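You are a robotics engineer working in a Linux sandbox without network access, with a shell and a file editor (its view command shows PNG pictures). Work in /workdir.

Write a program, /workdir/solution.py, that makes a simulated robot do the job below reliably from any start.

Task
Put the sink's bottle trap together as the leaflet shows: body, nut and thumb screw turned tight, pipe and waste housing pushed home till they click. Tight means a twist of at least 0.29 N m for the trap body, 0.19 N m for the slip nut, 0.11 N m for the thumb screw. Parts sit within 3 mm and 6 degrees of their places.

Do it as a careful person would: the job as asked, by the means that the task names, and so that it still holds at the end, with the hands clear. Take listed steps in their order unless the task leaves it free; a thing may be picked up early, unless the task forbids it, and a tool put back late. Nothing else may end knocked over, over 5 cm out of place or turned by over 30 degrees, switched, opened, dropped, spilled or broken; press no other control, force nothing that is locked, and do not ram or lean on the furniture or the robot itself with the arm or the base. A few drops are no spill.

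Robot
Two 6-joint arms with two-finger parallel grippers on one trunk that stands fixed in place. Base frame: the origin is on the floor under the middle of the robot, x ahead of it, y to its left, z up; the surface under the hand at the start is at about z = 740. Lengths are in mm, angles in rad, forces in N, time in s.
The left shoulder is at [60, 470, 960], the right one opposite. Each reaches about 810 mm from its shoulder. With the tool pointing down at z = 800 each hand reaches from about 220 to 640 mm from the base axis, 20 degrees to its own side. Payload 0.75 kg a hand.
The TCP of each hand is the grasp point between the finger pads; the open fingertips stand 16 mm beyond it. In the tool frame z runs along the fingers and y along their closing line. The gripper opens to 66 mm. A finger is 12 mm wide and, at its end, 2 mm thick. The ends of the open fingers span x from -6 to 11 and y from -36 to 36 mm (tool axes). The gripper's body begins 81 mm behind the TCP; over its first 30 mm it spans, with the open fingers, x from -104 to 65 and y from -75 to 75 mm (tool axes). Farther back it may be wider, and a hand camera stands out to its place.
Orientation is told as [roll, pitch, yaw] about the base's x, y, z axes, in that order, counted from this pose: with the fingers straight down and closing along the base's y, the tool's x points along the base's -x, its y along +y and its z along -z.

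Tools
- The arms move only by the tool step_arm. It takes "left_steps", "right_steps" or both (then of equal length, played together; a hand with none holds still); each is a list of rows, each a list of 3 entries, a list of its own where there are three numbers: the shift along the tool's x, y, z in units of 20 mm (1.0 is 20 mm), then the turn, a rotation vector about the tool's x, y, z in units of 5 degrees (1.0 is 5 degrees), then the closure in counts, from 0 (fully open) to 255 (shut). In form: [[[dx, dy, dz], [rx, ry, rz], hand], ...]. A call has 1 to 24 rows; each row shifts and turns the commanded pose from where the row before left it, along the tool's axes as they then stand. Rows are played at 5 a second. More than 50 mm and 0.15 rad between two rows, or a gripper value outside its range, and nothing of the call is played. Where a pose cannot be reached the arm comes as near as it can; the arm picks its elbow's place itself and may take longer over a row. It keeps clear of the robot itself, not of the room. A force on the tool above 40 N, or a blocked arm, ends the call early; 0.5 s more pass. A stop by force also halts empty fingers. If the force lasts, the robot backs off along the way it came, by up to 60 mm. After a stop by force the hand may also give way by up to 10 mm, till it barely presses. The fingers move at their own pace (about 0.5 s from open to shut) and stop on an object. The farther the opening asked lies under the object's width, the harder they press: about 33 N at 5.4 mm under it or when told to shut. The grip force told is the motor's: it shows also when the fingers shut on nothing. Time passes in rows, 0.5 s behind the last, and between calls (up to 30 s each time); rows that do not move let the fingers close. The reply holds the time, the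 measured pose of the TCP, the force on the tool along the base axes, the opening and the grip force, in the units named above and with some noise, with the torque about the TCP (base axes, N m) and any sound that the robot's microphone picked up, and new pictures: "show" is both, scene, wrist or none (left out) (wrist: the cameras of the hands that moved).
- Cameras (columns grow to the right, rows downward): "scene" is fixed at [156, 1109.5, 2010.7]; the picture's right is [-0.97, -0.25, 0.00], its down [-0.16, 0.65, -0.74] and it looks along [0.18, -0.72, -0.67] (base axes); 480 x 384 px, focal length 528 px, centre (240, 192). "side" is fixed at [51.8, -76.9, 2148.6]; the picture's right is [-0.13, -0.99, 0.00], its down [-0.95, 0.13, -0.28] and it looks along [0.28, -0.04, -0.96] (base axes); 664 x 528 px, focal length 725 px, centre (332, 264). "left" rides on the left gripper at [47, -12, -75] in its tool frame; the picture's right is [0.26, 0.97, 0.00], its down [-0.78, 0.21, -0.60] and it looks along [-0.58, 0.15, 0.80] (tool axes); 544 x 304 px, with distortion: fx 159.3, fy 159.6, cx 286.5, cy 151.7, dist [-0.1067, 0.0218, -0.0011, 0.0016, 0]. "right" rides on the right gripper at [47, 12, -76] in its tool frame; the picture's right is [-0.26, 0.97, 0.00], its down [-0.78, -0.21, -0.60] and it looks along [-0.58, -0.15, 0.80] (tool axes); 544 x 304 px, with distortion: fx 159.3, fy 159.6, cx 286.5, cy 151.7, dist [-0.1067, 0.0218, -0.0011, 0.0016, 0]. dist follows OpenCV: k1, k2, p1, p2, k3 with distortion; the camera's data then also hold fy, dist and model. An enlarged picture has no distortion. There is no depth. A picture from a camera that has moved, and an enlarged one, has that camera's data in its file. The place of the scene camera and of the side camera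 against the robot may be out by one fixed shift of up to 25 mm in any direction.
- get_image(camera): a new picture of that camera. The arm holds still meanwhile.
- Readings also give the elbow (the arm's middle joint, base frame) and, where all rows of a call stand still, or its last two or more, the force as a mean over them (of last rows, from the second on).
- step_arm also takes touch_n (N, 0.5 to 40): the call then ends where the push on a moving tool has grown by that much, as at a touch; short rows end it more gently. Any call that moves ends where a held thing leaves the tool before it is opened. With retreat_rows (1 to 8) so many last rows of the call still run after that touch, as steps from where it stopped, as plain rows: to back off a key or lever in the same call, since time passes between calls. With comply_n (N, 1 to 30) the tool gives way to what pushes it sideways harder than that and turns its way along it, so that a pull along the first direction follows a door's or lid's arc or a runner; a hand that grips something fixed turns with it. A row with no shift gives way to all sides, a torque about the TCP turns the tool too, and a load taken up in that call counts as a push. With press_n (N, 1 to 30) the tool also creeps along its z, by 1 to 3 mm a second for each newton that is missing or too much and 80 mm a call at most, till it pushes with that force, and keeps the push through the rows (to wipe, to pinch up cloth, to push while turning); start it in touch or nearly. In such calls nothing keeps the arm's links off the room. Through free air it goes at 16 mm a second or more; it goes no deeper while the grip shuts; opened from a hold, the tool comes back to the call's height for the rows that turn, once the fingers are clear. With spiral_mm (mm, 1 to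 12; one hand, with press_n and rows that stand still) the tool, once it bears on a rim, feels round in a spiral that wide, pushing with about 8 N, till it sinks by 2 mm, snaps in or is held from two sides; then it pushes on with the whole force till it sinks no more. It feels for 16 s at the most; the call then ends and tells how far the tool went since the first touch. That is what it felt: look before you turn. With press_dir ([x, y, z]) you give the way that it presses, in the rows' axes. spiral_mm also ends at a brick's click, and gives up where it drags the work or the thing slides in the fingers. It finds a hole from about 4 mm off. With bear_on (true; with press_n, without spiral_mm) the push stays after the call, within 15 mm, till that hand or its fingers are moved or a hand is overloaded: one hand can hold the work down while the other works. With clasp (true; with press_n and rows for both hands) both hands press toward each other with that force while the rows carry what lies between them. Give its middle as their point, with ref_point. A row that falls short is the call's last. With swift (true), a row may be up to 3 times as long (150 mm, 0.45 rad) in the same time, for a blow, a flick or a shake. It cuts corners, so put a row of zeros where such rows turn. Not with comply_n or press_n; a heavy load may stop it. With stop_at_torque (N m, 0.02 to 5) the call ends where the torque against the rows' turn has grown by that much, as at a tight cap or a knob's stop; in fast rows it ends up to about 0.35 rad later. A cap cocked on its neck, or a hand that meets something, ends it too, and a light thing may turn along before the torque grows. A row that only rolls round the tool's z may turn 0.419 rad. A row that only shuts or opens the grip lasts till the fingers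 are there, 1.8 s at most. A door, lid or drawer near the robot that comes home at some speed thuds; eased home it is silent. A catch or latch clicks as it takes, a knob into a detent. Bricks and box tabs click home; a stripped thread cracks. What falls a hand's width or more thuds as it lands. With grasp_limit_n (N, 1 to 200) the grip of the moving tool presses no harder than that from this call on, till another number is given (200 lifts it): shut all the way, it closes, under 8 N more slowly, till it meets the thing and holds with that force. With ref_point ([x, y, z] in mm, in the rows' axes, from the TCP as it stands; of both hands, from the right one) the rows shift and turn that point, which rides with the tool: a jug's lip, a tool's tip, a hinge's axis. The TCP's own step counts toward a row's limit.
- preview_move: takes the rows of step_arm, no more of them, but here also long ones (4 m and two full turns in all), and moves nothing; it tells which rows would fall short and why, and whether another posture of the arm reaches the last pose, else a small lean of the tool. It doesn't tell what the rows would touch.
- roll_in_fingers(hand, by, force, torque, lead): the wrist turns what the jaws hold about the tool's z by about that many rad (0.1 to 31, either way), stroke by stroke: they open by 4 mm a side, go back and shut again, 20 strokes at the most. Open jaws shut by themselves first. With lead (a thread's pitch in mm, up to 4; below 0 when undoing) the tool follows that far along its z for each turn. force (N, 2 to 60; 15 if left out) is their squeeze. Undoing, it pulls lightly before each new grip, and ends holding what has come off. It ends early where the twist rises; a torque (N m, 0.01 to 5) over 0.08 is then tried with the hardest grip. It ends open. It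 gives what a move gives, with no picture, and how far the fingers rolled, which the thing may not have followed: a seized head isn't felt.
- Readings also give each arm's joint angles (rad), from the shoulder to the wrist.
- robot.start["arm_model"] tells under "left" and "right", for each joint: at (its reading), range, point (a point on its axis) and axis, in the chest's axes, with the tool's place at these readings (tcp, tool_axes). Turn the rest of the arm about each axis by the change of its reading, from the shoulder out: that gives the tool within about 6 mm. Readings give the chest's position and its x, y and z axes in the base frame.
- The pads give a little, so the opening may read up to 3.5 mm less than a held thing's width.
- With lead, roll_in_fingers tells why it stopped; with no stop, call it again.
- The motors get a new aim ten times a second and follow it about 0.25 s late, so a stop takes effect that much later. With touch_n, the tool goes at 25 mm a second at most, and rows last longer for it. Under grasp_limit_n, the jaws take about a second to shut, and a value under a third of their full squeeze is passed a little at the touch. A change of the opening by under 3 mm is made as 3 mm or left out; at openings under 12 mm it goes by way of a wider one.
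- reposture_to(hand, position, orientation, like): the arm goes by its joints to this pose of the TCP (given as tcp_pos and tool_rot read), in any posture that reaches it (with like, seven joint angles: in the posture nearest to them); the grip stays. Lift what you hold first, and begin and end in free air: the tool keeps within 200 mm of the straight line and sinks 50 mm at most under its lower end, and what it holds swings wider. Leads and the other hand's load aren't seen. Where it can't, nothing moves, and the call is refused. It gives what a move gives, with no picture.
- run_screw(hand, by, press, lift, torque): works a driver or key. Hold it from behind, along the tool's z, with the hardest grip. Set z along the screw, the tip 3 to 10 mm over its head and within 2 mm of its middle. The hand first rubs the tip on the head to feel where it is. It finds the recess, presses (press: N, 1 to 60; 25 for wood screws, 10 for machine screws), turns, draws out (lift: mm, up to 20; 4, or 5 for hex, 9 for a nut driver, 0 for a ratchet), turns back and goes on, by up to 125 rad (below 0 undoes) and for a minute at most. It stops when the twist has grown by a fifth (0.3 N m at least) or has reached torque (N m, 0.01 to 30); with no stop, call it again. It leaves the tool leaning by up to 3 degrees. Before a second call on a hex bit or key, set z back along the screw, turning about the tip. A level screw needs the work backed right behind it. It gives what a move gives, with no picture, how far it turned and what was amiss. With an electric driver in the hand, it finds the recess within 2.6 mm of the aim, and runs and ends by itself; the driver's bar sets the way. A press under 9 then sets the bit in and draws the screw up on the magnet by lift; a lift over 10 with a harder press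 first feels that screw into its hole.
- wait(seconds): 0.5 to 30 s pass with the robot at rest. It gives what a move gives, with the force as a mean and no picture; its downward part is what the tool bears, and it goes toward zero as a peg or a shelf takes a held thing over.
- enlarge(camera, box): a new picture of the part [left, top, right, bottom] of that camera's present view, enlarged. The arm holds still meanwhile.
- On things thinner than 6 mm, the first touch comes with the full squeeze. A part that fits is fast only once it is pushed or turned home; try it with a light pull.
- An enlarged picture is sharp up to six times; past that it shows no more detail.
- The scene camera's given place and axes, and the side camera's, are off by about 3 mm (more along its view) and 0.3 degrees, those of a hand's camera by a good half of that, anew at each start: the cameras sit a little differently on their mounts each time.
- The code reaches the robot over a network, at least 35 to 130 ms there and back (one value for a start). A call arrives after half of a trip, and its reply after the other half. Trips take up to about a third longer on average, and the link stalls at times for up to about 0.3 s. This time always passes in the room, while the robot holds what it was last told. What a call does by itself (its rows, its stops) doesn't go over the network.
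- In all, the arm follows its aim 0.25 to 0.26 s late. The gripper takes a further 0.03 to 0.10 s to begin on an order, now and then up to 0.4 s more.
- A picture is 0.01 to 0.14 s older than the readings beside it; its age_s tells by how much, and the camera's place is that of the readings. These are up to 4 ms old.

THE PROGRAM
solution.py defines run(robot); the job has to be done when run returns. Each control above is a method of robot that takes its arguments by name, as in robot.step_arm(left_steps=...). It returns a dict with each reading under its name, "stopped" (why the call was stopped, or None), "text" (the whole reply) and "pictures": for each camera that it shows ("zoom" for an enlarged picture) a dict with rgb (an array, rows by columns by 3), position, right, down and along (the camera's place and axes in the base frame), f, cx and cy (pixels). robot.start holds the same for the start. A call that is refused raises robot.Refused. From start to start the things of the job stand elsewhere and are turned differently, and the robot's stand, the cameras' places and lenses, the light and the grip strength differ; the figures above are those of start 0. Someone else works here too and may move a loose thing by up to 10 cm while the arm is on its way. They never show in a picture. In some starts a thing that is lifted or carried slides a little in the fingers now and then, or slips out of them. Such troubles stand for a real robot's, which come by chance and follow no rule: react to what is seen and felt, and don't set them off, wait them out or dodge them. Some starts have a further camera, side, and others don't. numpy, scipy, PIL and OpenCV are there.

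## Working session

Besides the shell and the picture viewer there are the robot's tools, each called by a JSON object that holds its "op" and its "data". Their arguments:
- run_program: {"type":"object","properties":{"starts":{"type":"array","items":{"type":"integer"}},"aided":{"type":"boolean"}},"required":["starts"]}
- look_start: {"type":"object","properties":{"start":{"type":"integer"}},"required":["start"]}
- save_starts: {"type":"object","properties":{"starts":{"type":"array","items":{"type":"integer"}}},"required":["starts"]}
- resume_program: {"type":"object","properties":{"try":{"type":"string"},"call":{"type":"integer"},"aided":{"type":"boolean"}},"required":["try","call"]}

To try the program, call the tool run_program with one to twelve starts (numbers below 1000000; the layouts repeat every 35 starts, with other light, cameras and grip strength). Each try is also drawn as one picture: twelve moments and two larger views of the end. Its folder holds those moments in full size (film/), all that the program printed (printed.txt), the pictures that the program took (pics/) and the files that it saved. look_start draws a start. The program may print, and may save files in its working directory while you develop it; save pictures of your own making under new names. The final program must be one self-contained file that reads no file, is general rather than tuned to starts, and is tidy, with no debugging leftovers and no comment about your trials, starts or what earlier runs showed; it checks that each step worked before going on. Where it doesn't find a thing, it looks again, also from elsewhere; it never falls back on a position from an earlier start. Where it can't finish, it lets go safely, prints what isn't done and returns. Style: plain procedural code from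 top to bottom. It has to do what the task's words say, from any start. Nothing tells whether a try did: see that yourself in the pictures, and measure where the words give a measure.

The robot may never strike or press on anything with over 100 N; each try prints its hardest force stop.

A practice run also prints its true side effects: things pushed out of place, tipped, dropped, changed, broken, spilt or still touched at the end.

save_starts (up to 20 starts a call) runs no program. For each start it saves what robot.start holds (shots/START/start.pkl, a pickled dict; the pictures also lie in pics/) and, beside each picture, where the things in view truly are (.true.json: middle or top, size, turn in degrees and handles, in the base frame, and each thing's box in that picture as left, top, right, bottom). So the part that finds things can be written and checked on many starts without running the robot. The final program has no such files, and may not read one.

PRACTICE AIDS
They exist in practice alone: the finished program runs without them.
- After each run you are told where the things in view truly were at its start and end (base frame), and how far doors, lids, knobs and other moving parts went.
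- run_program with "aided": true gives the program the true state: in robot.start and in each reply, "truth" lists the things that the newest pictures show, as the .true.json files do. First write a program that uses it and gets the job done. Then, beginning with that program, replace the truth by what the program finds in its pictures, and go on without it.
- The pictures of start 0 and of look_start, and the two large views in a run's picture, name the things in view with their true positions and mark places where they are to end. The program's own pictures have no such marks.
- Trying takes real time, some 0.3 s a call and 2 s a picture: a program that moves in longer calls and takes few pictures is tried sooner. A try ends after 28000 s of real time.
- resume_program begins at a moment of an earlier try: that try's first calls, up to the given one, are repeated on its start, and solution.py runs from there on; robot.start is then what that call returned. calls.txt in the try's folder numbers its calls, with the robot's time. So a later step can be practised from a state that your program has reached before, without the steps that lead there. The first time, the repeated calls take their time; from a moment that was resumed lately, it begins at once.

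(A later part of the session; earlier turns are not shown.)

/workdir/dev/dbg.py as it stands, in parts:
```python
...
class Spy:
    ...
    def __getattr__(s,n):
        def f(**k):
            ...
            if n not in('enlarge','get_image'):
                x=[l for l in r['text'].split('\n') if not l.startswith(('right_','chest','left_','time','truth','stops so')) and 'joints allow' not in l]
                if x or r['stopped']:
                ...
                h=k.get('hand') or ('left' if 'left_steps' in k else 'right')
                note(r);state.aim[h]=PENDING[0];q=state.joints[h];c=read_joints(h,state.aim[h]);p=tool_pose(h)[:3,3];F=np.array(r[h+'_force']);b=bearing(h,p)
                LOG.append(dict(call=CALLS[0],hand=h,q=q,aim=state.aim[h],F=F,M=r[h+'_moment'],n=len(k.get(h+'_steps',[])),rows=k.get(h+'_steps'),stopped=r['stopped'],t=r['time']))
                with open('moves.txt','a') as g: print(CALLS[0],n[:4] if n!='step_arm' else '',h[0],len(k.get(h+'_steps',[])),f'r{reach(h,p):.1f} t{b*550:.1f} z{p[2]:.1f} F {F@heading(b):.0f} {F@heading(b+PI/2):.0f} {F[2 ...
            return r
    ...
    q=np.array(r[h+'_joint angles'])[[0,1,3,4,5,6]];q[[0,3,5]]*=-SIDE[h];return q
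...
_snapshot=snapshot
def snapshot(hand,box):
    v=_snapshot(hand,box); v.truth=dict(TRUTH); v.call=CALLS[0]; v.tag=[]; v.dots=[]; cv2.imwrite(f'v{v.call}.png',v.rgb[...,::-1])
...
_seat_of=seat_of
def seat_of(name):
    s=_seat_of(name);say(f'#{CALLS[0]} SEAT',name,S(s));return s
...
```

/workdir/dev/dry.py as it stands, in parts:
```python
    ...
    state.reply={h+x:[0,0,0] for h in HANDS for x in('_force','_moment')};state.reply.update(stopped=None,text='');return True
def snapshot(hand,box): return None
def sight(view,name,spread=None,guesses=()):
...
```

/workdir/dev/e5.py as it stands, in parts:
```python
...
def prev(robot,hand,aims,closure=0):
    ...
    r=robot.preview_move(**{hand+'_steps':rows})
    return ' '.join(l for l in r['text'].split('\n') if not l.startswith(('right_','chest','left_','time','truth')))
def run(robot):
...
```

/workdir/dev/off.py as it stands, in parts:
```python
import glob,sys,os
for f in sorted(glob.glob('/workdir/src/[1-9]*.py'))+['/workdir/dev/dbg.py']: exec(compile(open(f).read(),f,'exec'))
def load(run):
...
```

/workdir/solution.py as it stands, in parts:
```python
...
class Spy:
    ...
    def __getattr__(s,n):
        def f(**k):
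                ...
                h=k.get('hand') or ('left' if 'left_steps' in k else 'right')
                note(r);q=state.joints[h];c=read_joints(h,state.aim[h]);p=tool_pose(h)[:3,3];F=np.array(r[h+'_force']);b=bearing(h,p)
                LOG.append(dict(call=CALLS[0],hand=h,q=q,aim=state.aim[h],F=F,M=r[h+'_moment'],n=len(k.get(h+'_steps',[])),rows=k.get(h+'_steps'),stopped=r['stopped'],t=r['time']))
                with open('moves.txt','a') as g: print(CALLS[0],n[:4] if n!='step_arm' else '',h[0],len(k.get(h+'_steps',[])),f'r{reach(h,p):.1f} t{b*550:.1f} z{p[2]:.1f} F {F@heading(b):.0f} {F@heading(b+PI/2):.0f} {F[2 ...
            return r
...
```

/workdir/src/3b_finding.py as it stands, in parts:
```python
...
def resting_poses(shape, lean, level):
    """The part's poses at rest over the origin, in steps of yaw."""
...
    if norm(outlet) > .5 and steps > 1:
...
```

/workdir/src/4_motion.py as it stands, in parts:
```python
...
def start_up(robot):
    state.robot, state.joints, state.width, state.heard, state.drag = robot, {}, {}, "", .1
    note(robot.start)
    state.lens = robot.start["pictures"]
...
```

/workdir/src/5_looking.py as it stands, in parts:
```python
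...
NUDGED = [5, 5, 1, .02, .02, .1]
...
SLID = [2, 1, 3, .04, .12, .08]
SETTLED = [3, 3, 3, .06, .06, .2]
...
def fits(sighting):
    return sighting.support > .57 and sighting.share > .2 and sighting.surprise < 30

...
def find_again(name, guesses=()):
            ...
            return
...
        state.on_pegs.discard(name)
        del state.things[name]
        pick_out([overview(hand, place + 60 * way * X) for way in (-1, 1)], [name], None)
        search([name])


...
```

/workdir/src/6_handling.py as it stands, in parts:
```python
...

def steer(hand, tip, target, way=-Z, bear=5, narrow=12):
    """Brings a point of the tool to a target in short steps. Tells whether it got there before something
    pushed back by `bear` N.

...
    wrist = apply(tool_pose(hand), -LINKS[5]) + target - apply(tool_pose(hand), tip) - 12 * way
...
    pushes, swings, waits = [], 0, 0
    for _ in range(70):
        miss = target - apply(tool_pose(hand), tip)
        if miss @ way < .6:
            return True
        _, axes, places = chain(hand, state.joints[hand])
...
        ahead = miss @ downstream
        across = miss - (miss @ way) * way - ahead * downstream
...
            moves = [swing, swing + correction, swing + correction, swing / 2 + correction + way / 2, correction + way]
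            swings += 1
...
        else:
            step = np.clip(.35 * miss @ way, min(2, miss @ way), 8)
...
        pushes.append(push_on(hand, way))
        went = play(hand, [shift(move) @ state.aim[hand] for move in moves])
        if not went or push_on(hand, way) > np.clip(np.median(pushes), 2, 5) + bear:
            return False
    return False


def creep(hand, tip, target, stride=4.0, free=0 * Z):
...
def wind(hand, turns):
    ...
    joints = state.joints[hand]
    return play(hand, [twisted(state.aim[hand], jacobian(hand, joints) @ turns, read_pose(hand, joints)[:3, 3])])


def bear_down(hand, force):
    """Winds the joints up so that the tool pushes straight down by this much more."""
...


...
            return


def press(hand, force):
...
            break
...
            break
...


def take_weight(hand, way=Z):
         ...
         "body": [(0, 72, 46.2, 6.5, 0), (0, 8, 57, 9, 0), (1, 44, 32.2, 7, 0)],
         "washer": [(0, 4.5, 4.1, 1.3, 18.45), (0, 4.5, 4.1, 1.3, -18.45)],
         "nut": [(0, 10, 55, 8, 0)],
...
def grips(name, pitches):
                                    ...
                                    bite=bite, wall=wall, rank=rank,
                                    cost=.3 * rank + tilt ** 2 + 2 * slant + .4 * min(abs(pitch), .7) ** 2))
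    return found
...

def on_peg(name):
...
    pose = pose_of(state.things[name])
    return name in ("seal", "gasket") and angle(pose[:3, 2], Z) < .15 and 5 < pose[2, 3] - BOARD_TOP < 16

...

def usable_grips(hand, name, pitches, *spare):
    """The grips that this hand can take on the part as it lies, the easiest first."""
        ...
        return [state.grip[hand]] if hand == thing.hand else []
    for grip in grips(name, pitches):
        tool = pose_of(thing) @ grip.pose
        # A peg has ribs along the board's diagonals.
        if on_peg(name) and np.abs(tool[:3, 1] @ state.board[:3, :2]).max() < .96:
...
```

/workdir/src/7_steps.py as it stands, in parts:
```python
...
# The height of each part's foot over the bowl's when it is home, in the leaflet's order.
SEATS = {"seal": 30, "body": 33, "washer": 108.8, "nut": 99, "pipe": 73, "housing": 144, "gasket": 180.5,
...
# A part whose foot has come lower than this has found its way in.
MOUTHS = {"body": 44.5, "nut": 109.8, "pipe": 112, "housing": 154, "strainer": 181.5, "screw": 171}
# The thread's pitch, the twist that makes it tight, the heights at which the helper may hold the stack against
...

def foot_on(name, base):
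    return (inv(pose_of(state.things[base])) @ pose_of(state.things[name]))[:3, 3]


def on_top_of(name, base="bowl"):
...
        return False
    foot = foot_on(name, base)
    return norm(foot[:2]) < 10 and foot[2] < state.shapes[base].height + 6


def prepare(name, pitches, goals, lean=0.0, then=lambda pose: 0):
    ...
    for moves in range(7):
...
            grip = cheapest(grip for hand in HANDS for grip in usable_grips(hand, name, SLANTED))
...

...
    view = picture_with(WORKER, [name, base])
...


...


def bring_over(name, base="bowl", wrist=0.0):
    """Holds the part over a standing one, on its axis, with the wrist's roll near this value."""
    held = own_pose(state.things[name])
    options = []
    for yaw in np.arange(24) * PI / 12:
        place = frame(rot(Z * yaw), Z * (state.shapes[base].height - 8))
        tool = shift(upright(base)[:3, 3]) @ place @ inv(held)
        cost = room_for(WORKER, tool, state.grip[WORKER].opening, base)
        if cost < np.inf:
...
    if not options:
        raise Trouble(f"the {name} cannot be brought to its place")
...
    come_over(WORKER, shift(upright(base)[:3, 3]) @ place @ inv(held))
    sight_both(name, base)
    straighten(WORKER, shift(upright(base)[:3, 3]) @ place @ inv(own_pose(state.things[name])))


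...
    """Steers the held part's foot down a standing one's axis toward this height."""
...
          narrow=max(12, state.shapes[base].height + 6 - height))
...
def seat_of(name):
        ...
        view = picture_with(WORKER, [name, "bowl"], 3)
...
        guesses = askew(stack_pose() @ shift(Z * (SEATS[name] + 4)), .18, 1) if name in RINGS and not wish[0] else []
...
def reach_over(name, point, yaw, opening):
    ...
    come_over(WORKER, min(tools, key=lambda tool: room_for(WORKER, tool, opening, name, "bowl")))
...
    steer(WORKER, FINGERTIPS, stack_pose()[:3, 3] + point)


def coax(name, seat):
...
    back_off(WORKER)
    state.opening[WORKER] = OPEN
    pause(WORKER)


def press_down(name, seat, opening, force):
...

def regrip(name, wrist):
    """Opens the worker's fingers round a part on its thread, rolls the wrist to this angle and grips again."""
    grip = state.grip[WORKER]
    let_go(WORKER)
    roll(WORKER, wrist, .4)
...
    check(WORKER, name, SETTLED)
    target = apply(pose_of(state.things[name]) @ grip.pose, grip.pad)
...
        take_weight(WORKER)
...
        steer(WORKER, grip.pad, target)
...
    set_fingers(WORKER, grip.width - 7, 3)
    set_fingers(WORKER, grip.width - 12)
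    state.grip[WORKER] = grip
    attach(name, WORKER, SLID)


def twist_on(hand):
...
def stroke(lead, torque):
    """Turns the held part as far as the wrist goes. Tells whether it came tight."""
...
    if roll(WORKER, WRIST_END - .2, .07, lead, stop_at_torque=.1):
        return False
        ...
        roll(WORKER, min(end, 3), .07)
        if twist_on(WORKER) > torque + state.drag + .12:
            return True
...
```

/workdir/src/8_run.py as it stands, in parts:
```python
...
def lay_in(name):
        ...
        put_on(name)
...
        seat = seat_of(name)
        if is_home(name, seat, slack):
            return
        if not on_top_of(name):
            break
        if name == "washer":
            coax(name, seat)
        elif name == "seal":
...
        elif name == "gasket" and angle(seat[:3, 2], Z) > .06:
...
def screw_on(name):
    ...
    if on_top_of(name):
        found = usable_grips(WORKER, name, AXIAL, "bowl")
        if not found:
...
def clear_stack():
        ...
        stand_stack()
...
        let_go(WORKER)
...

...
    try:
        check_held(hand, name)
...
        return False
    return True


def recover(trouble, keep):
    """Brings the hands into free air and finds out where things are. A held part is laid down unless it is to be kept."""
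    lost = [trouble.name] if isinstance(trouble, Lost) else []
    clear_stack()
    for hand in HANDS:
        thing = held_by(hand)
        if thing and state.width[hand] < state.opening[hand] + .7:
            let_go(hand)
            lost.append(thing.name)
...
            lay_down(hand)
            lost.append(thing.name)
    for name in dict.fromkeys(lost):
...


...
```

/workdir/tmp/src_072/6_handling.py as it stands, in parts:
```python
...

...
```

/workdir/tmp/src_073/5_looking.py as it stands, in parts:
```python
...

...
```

```bash
cd /workdir && cat > tmp/e2.py <<'E'
import sys;sys.path.insert(0,'dev')
from ed import *
# ---- dev
sub('dev/dbg.py',"note(r);q=state.joints[h];c=read_joints(h,state.aim[h])","note(r);state.aim[h]=PENDING[0];q=state.joints[h];c=read_joints(h,state.aim[h])")
sub('dev/dbg.py',"_snapshot=snapshot\n","PENDING=[None];_order=order\ndef order(hand,aim,control,/,**k): PENDING[0]=aim;return _order(hand,aim,control,**k)\n_snapshot=snapshot\n")
sub('dev/dbg.py',"if 'steps' not in a]","if 'steps' not in a and n=='step_arm']")
sub('dev/dbg.py',"'time','truth'))","'time','truth','stops so'))")
# ---- finding
sub('3b','''    steps = max(1, int(max(shape.size, 32) * np.sin(lean)))
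    for roll in (1.31, -1.31) if steps > 1 and shape.hull[:, 0].max() > 40 else (0,):
''','''    outlet = max(shape.hull[:, :2], key=norm)
    steps, rolls = max(1, int(max(shape.size, 32) * np.sin(lean))), [0]
    if norm(outlet) > 40 and steps > 1:
        rolls = np.array([1.31, -1.31]) - np.arctan2(outlet[1], outlet[0])
    elif norm(outlet) > 40:
        steps = 30
    for roll in rolls:
''')
sub('3b','''    outlet = max(shape.hull[:, :2], key=norm)
''','''    outlet = max((pose[:2, 2] for _, pose in shape.pieces), key=norm)
''')
sub('3b','norm(outlet) > 40','norm(outlet) > .5',2)
# ---- looking
sub('5_','sighting.support > .62 and','sighting.support > .57 and')
sub('5_','SLID = [2, 1','SHOVED = [4, 4, .3, .008, .008, .1]\nSLID = [2, 1')
put('5_','loosen','')
sub('5_','''    state.on_pegs.discard(name)
    del state.things[name]
    pick_out([overview(hand, place + 60 * way * X) for way in (-1, 1)], [name], None)
    search([name])
''','''    if name not in FIXTURES:
        state.on_pegs.discard(name)
        del state.things[name]
        pick_out([overview(hand, place + 60 * way * X) for way in (-1, 1)], [name], None)
        search([name])
''')
# ---- handling
put('6_','steer','''
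def steer(hand, tip, target, way=-Z, bear=5, narrow=12):
    """Brings a point of the tool to a target in short steps. Tells whether it got there before something
    pushed back by `bear` N.

    The elbow follows small corrections only as long as it keeps sliding the same way. For a larger one it is
    swung through its slack and back, which is left out on the last `narrow` mm."""
    wrist = apply(tool_pose(hand), -LINKS[5]) + target - apply(tool_pose(hand), tip) - 12 * way
    flow = unit(wrist - SHOULDER[hand]) @ way
    pushes, swings, waits = [], 0, 0
    for _ in range(70):
        miss = target - apply(tool_pose(hand), tip)
        if miss @ way < .6:
            return True
        _, axes, places = chain(hand, state.joints[hand])
        downstream = np.sign(flow) * unit(np.cross(way, axes[1]))
        ahead = miss @ downstream
        across = miss - (miss @ way) * way - ahead * downstream
        if miss @ way > narrow and (swings == 0 or ahead < -.6 - 3 * abs(flow) and swings < 5):
            swing = np.sign(flow) * .022 * np.cross(axes[2], places[4] - places[2])
            correction = (ahead - .7) * downstream + .8 * across
            moves = [swing, swing + correction, swing + correction, swing / 2 + correction + way / 2, correction + way]
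            swings += 1
        elif norm(across) > .75 and narrow - 4 < miss @ way < narrow + 9 and waits < 12:
            moves, waits = [np.clip(norm(across), 1, 1.5) * unit(across)], waits + 1
        else:
            step = np.clip(.35 * miss @ way, min(2, miss @ way), 8)
            moves = [step * way + np.clip(.9 * (ahead - .15), -.6 * abs(flow) * step, .4 * step) * downstream + .7 * across]
        pushes.append(push_on(hand, way))
        went = play(hand, [shift(move) @ state.aim[hand] for move in moves])
        if not went or push_on(hand, way) > np.clip(np.median(pushes), 2, 5) + bear:
            return False
    return False
''')
sub('6_','''    play(hand, [twisted(state.aim[hand], jacobian(hand, joints) @ turns''','''    return play(hand, [twisted(state.aim[hand], jacobian(hand, joints) @ turns''')
put('6_','bear_down','''
def bear_down(hand, force):
    """Winds the joints up so that the tool pushes straight down by this much more."""
    return wind(hand, -force * jacobian(hand, state.joints[hand])[2] / JOINT_STIFFNESS)


def ease_off(hand):
    """Unwinds the joints till the tool only pushes down lightly, so that it stays put when it is freed."""
    for _ in range(3):
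        load = np.r_[state.reply[hand + "_force"] - 1.5 * Z, np.multiply(state.reply[hand + "_moment"], 1000)]
        wind(hand, load @ jacobian(hand, state.joints[hand]) / JOINT_STIFFNESS * [.8, .9, .8, .4, .4, .4])
        if push_on(hand) < 5:
            return
''')
put('6_','press','''
def press(hand, force):
    """Pushes straight down, harder and harder till this force is reached or something snaps in, and eases off."""
    spot = tool_pose(hand)[:3, 3]
    for _ in range(24):
        drift = tool_pose(hand)[:3, 3] - spot
        if "snap" in state.heard or push_on(hand) > force or drift[2] < -17:
            break
        if norm(drift[:2]) > 1.5:
            slide(hand, -.4 * drift * [1, 1, 0])
        if not bear_down(hand, np.clip(force - push_on(hand), 2, 5)):
            break
    ease_off(hand)
''')
sub('6_',''' (0, 4.5, 4.1, 1.3, -18.45), (0, 4, 41, 1, 0)],''',''' (0, 4.5, 4.1, 1.3, -18.45)],''')
sub('6_','''def on_peg(name):
    pose = pose_of(state.things[name])
    return name in RINGS and''','''def on_peg(name):
    """Whether the part is a flat ring that a peg fills, so that no finger gets inside it."""
    pose = pose_of(state.things[name])
    return name in ("seal", "gasket") and''')
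sub('6_','''        # A peg fills its ring, and has ribs along''','''        # A peg has ribs along''')
sub('6_','''    if push_on(hand) > 5:
        bear_down(hand, 2 - push_on(hand))
''','''    ease_off(hand)
''')
# ---- steps
sub('7_','''"body": 33.3, "washer": 109.2, "nut": 99.3, "pipe": 73.3, "housing": 144.3, "gasket": 181.6,
         "strainer": 176, "screw": 164}''','''"body": 33, "washer": 108.8, "nut": 99, "pipe": 73, "housing": 144, "gasket": 180.5,
         "strainer": 174.5, "screw": 162.5}''')
sub('7_','''"nut": 112, "pipe": 114, "housing": 154, "strainer": 182, "screw": 172}''','''"nut": 109.8, "pipe": 112, "housing": 154, "strainer": 181.5, "screw": 171}''')
sub('7_','if name in ("seal", "gasket") and on_peg(name):','if on_peg(name):')
put('7_','on_top_of','''
def foot_on(name, base):
    return (inv(pose_of(state.things[base])) @ pose_of(state.things[name]))[:3, 3]


def on_top_of(name, base="bowl"):
    if name == base or name not in state.things or base not in state.things:
        return False
    foot = foot_on(name, base)
    return norm(foot[:2]) < 10 and foot[2] < state.shapes[base].height + 6
''')
s=open('src/7_steps.py').read();a=s.index('def sight_both');b=s.index('def seat_of')
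open('src/7_steps.py','w').write(s[:a]+'''def sight_both(name, base, spread=None):
    """Looks at the held part, and at as much of the one under it as shows."""
    view = picture_with(WORKER, [name, base])
    if not sight(view, name, held_spread(WORKER)):
        check_held(WORKER, name)
    sight(view, base, spread)


def peek_at(base, tool):
    """Looks at a standing part from over this pose of the tool, but from one side, where the load does not hide it."""
    for aside, height in ((50, HOVER), (50, 45), (25, HOVER), (25, 45), (0, HOVER), (0, LOW_HOVER)):
        pose = shift(height * Z - aside * unit(tool[:3, 0] * [1, 1, 0])) @ tool
        if strain(WORKER, pose) < np.inf and clearance(WORKER, joints_for(WORKER, pose), spare=movable(WORKER)) > 12:
            travel(WORKER, joints_for(WORKER, pose))
            return check(WORKER, base, SHOVED)


def bring_over(name, base="bowl", wrist=0.0):
    """Holds the part over a standing one, on its axis, with the wrist's roll near this value."""
    held = own_pose(state.things[name])
    options = []
    for yaw in np.arange(24) * PI / 12:
        place = frame(rot(Z * yaw), Z * (state.shapes[base].height - 8))
        tool = shift(upright(base)[:3, 3]) @ place @ inv(held)
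        cost = room_for(WORKER, tool, state.grip[WORKER].opening, base)
        if cost < np.inf:
            cost += (.3 if wrist else .05) * abs(joints_for(WORKER, tool)[5] - wrist)
            options.append(Record(cost=cost, place=place, tool=tool))
    if not options:
        raise Trouble(f"the {name} cannot be brought to its place")
    place = cheapest(options).place
    peek_at(base, cheapest(options).tool)
    come_over(WORKER, shift(upright(base)[:3, 3]) @ place @ inv(held))
    sight_both(name, base)
    straighten(WORKER, shift(upright(base)[:3, 3]) @ place @ inv(own_pose(state.things[name])))


def lower(name, height, base="bowl", bear=4, aside=0 * X):
    """Steers the held part's foot down a standing one's axis toward this height."""
    steer(WORKER, own_pose(state.things[name])[:3, 3], apply(pose_of(state.things[base]), Z * height + aside), bear=bear,
          narrow=max(12, state.shapes[base].height + 6 - height))


def insert(name, height, inside, base="bowl"):
    """Lowers the held part toward a height. While it stops higher than `inside`, it is lifted and tried again."""
    for aside in [0 * X] * 3 + [1.1 * heading(turn * PI / 2) for turn in range(4)]:
        lower(name, height, base, aside=aside)
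        foot = foot_on(name, base)
        if foot[2] < inside and norm(foot[:2]) < 3.5:
            return
        ease_off(WORKER)
        back_off(WORKER, 40)
        slide(WORKER, -12 * Z)
        sight_both(name, base, SHOVED)
    raise Trouble(f"the {name} does not go in")


'''+s[b:])
sub('7_','''sight(view, "bowl", None if wish[0] else NUDGED)''','''sight(view, "bowl", None if wish[0] else SHOVED)''')
sub('7_','''    check(WORKER, "bowl", NUDGED)
''','''    check(WORKER, "bowl", SHOVED)
''')
put('7_','coax','''
def coax(name, seat):
    """Pinches the low side of a washer that rides on the rim of its recess flush with the equally wide bore below."""
    way = unit((20 * pose_of(state.things[name])[:3, 2] - stack_pose()[:3, :3] @ seat[:3, 3]) * [1, 1, 0])
    reach_over(name, 18.5 * way + (SEATS[name] - 2) * Z, np.arctan2(way[1], way[0]) + PI / 2, 30)
    set_fingers(WORKER, 13, 3)
    set_fingers(WORKER, 3, 2)
    set_fingers(WORKER, 30)
    back_off(WORKER)
    state.opening[WORKER] = OPEN
    pause(WORKER)
''')
put('7_','regrip','''
def regrip(name, wrist):
    """Opens the worker's fingers round a part on its thread, rolls the wrist to this angle and grips again."""
    grip = state.grip[WORKER]
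    let_go(WORKER)
    roll(WORKER, wrist, .4)
    state.drag += (abs(twist_on(WORKER)) - state.drag) / 4
    check(WORKER, name, SETTLED)
    target = apply(pose_of(state.things[name]) @ grip.pose, grip.pad)
    miss = target - apply(tool_pose(WORKER), grip.pad)
    if miss[2] > 2.5:
        take_weight(WORKER)
    elif miss[2] < -2.5:
        steer(WORKER, grip.pad, target)
    if norm(miss[:2]) > 3:
        creep(WORKER, grip.pad, target, 2, Z)
    set_fingers(WORKER, grip.width - 7, 3)
    set_fingers(WORKER, grip.width - 12)
    state.grip[WORKER] = grip
    attach(name, WORKER, SLID)
''')
sub('7_','''    """Turns the held part as far as the wrist goes. Tells whether it came tight."""
''','''    """Turns the held part as far as the wrist goes. Tells whether it came tight."""
    bear_down(WORKER, 3 - push_on(WORKER))
''')
sub('7_','torque + state.drag + .08','torque + state.drag + .12')
sub('4_','robot, {}, {}, "", 0\n','robot, {}, {}, "", .1\n')
# ---- run
sub('8_','''    for slack in (1, 1, 1.3, 1.6, 2):
        seat = seat_of(name)
        if is_home(name, seat, slack):
            return
        if name == "washer":''','''    for slack in np.linspace(1, 1.3, 5) * (1 if name in ("seal", "washer") else 1.3):
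        seat = seat_of(name)
        if is_home(name, seat, slack):
            return
        if not on_top_of(name):
            break
        if name == "washer":''')
sub('8_','press_down(name, seat, 51.5, 22)','press_down(name, seat, 51.5, 30)')
sub('8_','''    if "bowl" in state.things and any(on_top_of(name) for name in held if name != "bowl"):''','''    if any(map(on_top_of, held)):''')
put('8_','recover','''
def seen_in_hand(hand, name):
    try:
        check_held(hand, name)
    except Lost:
        return False
    return True


def recover(trouble, keep):
    """Brings the hands into free air and finds out where things are. A held part is laid down unless it is to be kept."""
    lost = [trouble.name] if isinstance(trouble, Lost) else []
    clear_stack()
    for hand in HANDS:
        thing = held_by(hand)
        if thing and state.width[hand] < state.opening[hand] + .7:
            let_go(hand)
            lost.append(thing.name)
        elif thing and not (keep and seen_in_hand(hand, thing.name)):
            lay_down(hand)
            lost.append(thing.name)
    for name in dict.fromkeys(lost):
        if name in state.things and not state.things[name].hand:
            guesses = []
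            if name in SEATS and "bowl" in state.things and norm(foot_on(name, "bowl")[:2]) < 25:
                seat = shift(apply(stack_pose(), Z * (SEATS[name] + 3)) - upright(name)[:3, 3]) @ upright(name)
                state.things[name], guesses = new_thing(name, seat, SETTLED), askew(seat, .2, 2)
            find_again(name, guesses)
    search([name for name in STEPS if name == "bowl" or name not in state.done])
''')
sub('8_','except (Trouble, robot.Refused) as trouble:','except Trouble as trouble:')
E
python tmp/e2.py; grep -n "def foot_on" src/*.py; cat dry.sh; ./dry.sh 1 2 5 11
```

```text
src/7_steps.py:63:def foot_on(name, base):
#!/bin/bash
cd /workdir; export OMP_NUM_THREADS=1; echo "$@" | tr ' ' '\n' | timeout 560 xargs -P2 -n1 python dev/dry.py 2>&1 | sort -n -s -k1,1
  File "/workdir/src/4_motion.py", line 184, in follow
    if index and not flip_wrist(hand, leg[0]) or not play(hand, [read_pose(hand, joints) for joints in leg]):
                     ~~~~~~~~~~^^^^^^^^^^^^^^
  File "/workdir/src/4_motion.py", line 175, in flip_wrist
    return order(hand, pose, state.robot.reposture_to, hand=hand, position=pose[:3, 3].tolist(),
                             ^^^^^^^^^^^^^^^^^^^^^^^^
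AttributeError: type object 'R' has no attribute 'reposture_to'
  File "/workdir/src/4_motion.py", line 184, in follow
    if index and not flip_wrist(hand, leg[0]) or not play(hand, [read_pose(hand, joints) for joints in leg]):
                     ~~~~~~~~~~^^^^^^^^^^^^^^
  File "/workdir/src/4_motion.py", line 175, in flip_wrist
    return order(hand, pose, state.robot.reposture_to, hand=hand, position=pose[:3, 3].tolist(),
                             ^^^^^^^^^^^^^^^^^^^^^^^^
AttributeError: type object 'R' has no attribute 'reposture_to'
  File "/workdir/src/4_motion.py", line 184, in follow
    if index and not flip_wrist(hand, leg[0]) or not play(hand, [read_pose(hand, joints) for joints in leg]):
                     ~~~~~~~~~~^^^^^^^^^^^^^^
  File "/workdir/src/4_motion.py", line 175, in flip_wrist
    return order(hand, pose, state.robot.reposture_to, hand=hand, position=pose[:3, 3].tolist(),
                             ^^^^^^^^^^^^^^^^^^^^^^^^
AttributeError: type object 'R' has no attribute 'reposture_to'
  File "/workdir/src/4_motion.py", line 184, in follow
    if index and not flip_wrist(hand, leg[0]) or not play(hand, [read_pose(hand, joints) for joints in leg]):
                     ~~~~~~~~~~^^^^^^^^^^^^^^
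  File "/workdir/src/4_motion.py", line 175, in flip_wrist
    return order(hand, pose, state.robot.reposture_to, hand=hand, position=pose[:3, 3].tolist(),
                             ^^^^^^^^^^^^^^^^^^^^^^^^
AttributeError: type object 'R' has no attribute 'reposture_to'
1  gasR11> bowR15> @[ 405. -181.] r450/737 c0.5 seaL10> seaR0 bodR34(1.7)> bodR0 ^^^^^^^^^^^^^^
2  bowR15> @[331. -92.] r465/623 c0.9 seaR24> seaR0 bodR14_ bodR31> bodR0 ^^^^^^^^^^^^^^
5  bowR0> @[322. -94.] r458/622 c0.6 seaR24> seaR0 bodL14_ bodR31> bodR0 ^^^^^^^^^^^^^^
11  bowR0> @[ 324. -116.] r441/643 c0.1 seaR11 bodL34> bodR0 ^^^^^^^^^^^^^^
 15s
 25s
 25s
 26s
```

```bash
cd /workdir && cat > tmp/e3.py <<'E'
import sys;sys.path.insert(0,'dev')
from ed import *
sub('dev/dry.py','def snapshot(','def flip_wrist(hand,q): return play(hand,[read_pose(hand,q)])\ndef ease_off(*a): pass\ndef snapshot(')
sub('6_','def usable_grips(hand, name, pitches, *spare):','def usable_grips(hand, name, pitches):')
sub('6_','''    for grip in grips(name, pitches):
        tool = pose_of(thing) @ grip.pose
''','''    spare = ["bowl"] if norm((middle_of(thing) - middle_of(state.things["bowl"]))[:2]) < 25 else []
    for grip in grips(name, pitches):
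        tool = pose_of(thing) @ grip.pose
''')
sub('8_','usable_grips(WORKER, name, AXIAL, "bowl")','usable_grips(WORKER, name, AXIAL)')
E
python tmp/e3.py; ./dry.sh 4 5 6 7 8 10 12 13 15 16 18 19 | cut -c1-330
```

```text
4  bowR0> @[ 322. -114.] r442/641 c0.1 seaR11 bodR34> bodR0 [h14+50 1.2] wasL0> wasR0 nutL0> nutR0 [h72+0 1.6] pipR22 houR0 gasR10 strR39 scrR35 scrR0 [h149+0 1.4] OK 26s
5  bowR0> @[322. -94.] r458/622 c0.6 seaR24> seaR0 bodL14_ bodR31> bodR0 [h14+50 1.2] wasL0> wasR0 nutL0> nutR0 [h72+0 1.6] pipR25 houR0 gasR10 strR0 scrR35 scrR0 [h149+0 1.4] OK 38s
6  gasR10> bowR0> @[ 405. -166.] r460/723 c0.4 seaL11> seaR0 bodL34> bodR0 [h14+50 1.0] wasL0> wasR0 nutL0> nutR0 [h72+0 1.4] pipR26(1.6) houR0 gasR0 strR0 scrR35(2.3) scrR0 [h149+0 1.4] OK 37s
7  gasR10> bowR15> @[ 319. -194.] r379/713 c0.1 seaL10> seaR0 bodL14_ bodR31> bodR0 [h14+50 1.3] wasL0> wasR0 nutL0> nutR0 [h72+0 1.7] pipR32 houR0 gasR0 strR0 scrR35 scrR0 [h149+0 1.4] OK 47s
8  gasR10> bowR15> @[314. -86.] r461/611 c0.8 seaL10> seaR0 bodL31> bodR0 [h14+50 1.2] wasL0> wasR0 nutL0> nutR0 [h72+0 1.6] pipR32 houR0 gasR0 strR0 scrR35 scrR0 [h149+0 1.4] OK 33s
10  strR0> scrR0_ bowL15> bowR0> @[ 368. -175.] r426/715 c0.0 seaL10> seaR0 bodL1_ bodR31> bodR0 [h14+50 1.1] wasL15> wasR0 nutL15> nutR0 [h72+0 1.6] pipL45> pipR0 houR15> houR0 gasR11 strR0 scrR35 scrR0 [h149+0 1.4] OK 69s
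12  bowR0> @[ 369. -163.] r436/704 c0.0 seaR11 bodL48(2.3)> bodR0 [h14+50 1.1] wasR30> wasR0 nutL15> nutR0 [h72+0 1.5] pipR32 houR0 gasR11 strR0 scrR35 scrR0 [h149+0 1.4] OK 34s
13  bowR0> @[ 323. -100.] r454/628 c0.2 seaR11 bodR29_ bodR31> bodR0 [h14+50 1.2] wasL0> wasR0 nutL0> nutR0 [h72+0 1.6] pipR18_ pipR32 houR0 gasR10 strR0 scrR35 scrR0 [h149+0 1.4] OK 51s
15  gasR10> bowR30> @[ 378. -149.] r452/696 c0.3 seaL11> seaR0 bodL20(2.0)_ bodR31> bodR0 [h14+50 1.0] wasL15> wasR0 nutL15> nutR0 [h72+0 1.5] pipL42(2.0)> pipR0 houR0 gasR0 strR0 scrR25 scrR0 [h149+0 1.4] OK 50s
16  bowR30> @[ 342. -210.] r383/736 c0.9 seaL11> seaR0 bodR46> bodR0 [h14+50 1.1] wasL15> wasR0 nutL15> nutR0 [h72+0 1.6] pipL21(1.6)_ pipR32 houR30> houR0 gasR10 strR0 scrR47(1.8) scrR0 [h149+0 1.4] OK 56s
18  bowR15> @[ 378. -149.] r452/695 c0.2 seaR11 bodL48(2.1)> bodR0 [h14+50 1.0] wasR30> wasR0 nutL15> nutR0 [h72+0 1.5] pipR33_ pipR32 houR0 gasR11 strR0 scrR35 scrR0 [h149+0 1.4] OK 35s
19  strR0> bowR45(1.6)> @[ 321. -203.] r374/721 c0.1 seaL11> seaR0 bodL31> bodR0 [h14+50 1.2] wasL0> wasR0 nutL15> nutR0 [h72+0 1.7] pipR36(2.1)_ pipR22 houR0 gasR11 strR0 scrR35 scrR0 [h149+0 1.4] OK 40s
```

```bash
cd /workdir && python - <<'E'
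import sys;sys.path.insert(0,'dev')
from ed import *
sub('6_','''cost=.3 * rank + tilt ** 2 + 2 * slant + .4 * min(abs(pitch), .7) ** 2))''','''cost=.3 * rank + tilt ** 2 + 2 * slant + (8 if wall else .4) * min(abs(pitch), .7) ** 2))''')
E
./build.sh dev/full.py; cat > mon.sh <<'E'
#!/bin/bash
for i in $(seq 1 240); do echo $(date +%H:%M) $(free -m | awk '/Mem/{print $3}') $(ps -eo rss,comm | grep -c python) $(ps -eo rss,comm | grep python | sort -n | tail -1); sleep 60; done > /workdir/tmp/mon.txt
E
chmod +x mon.sh; nohup setsid ./mon.sh >/dev/null 2>&1 &
```

```text
(no output)
```

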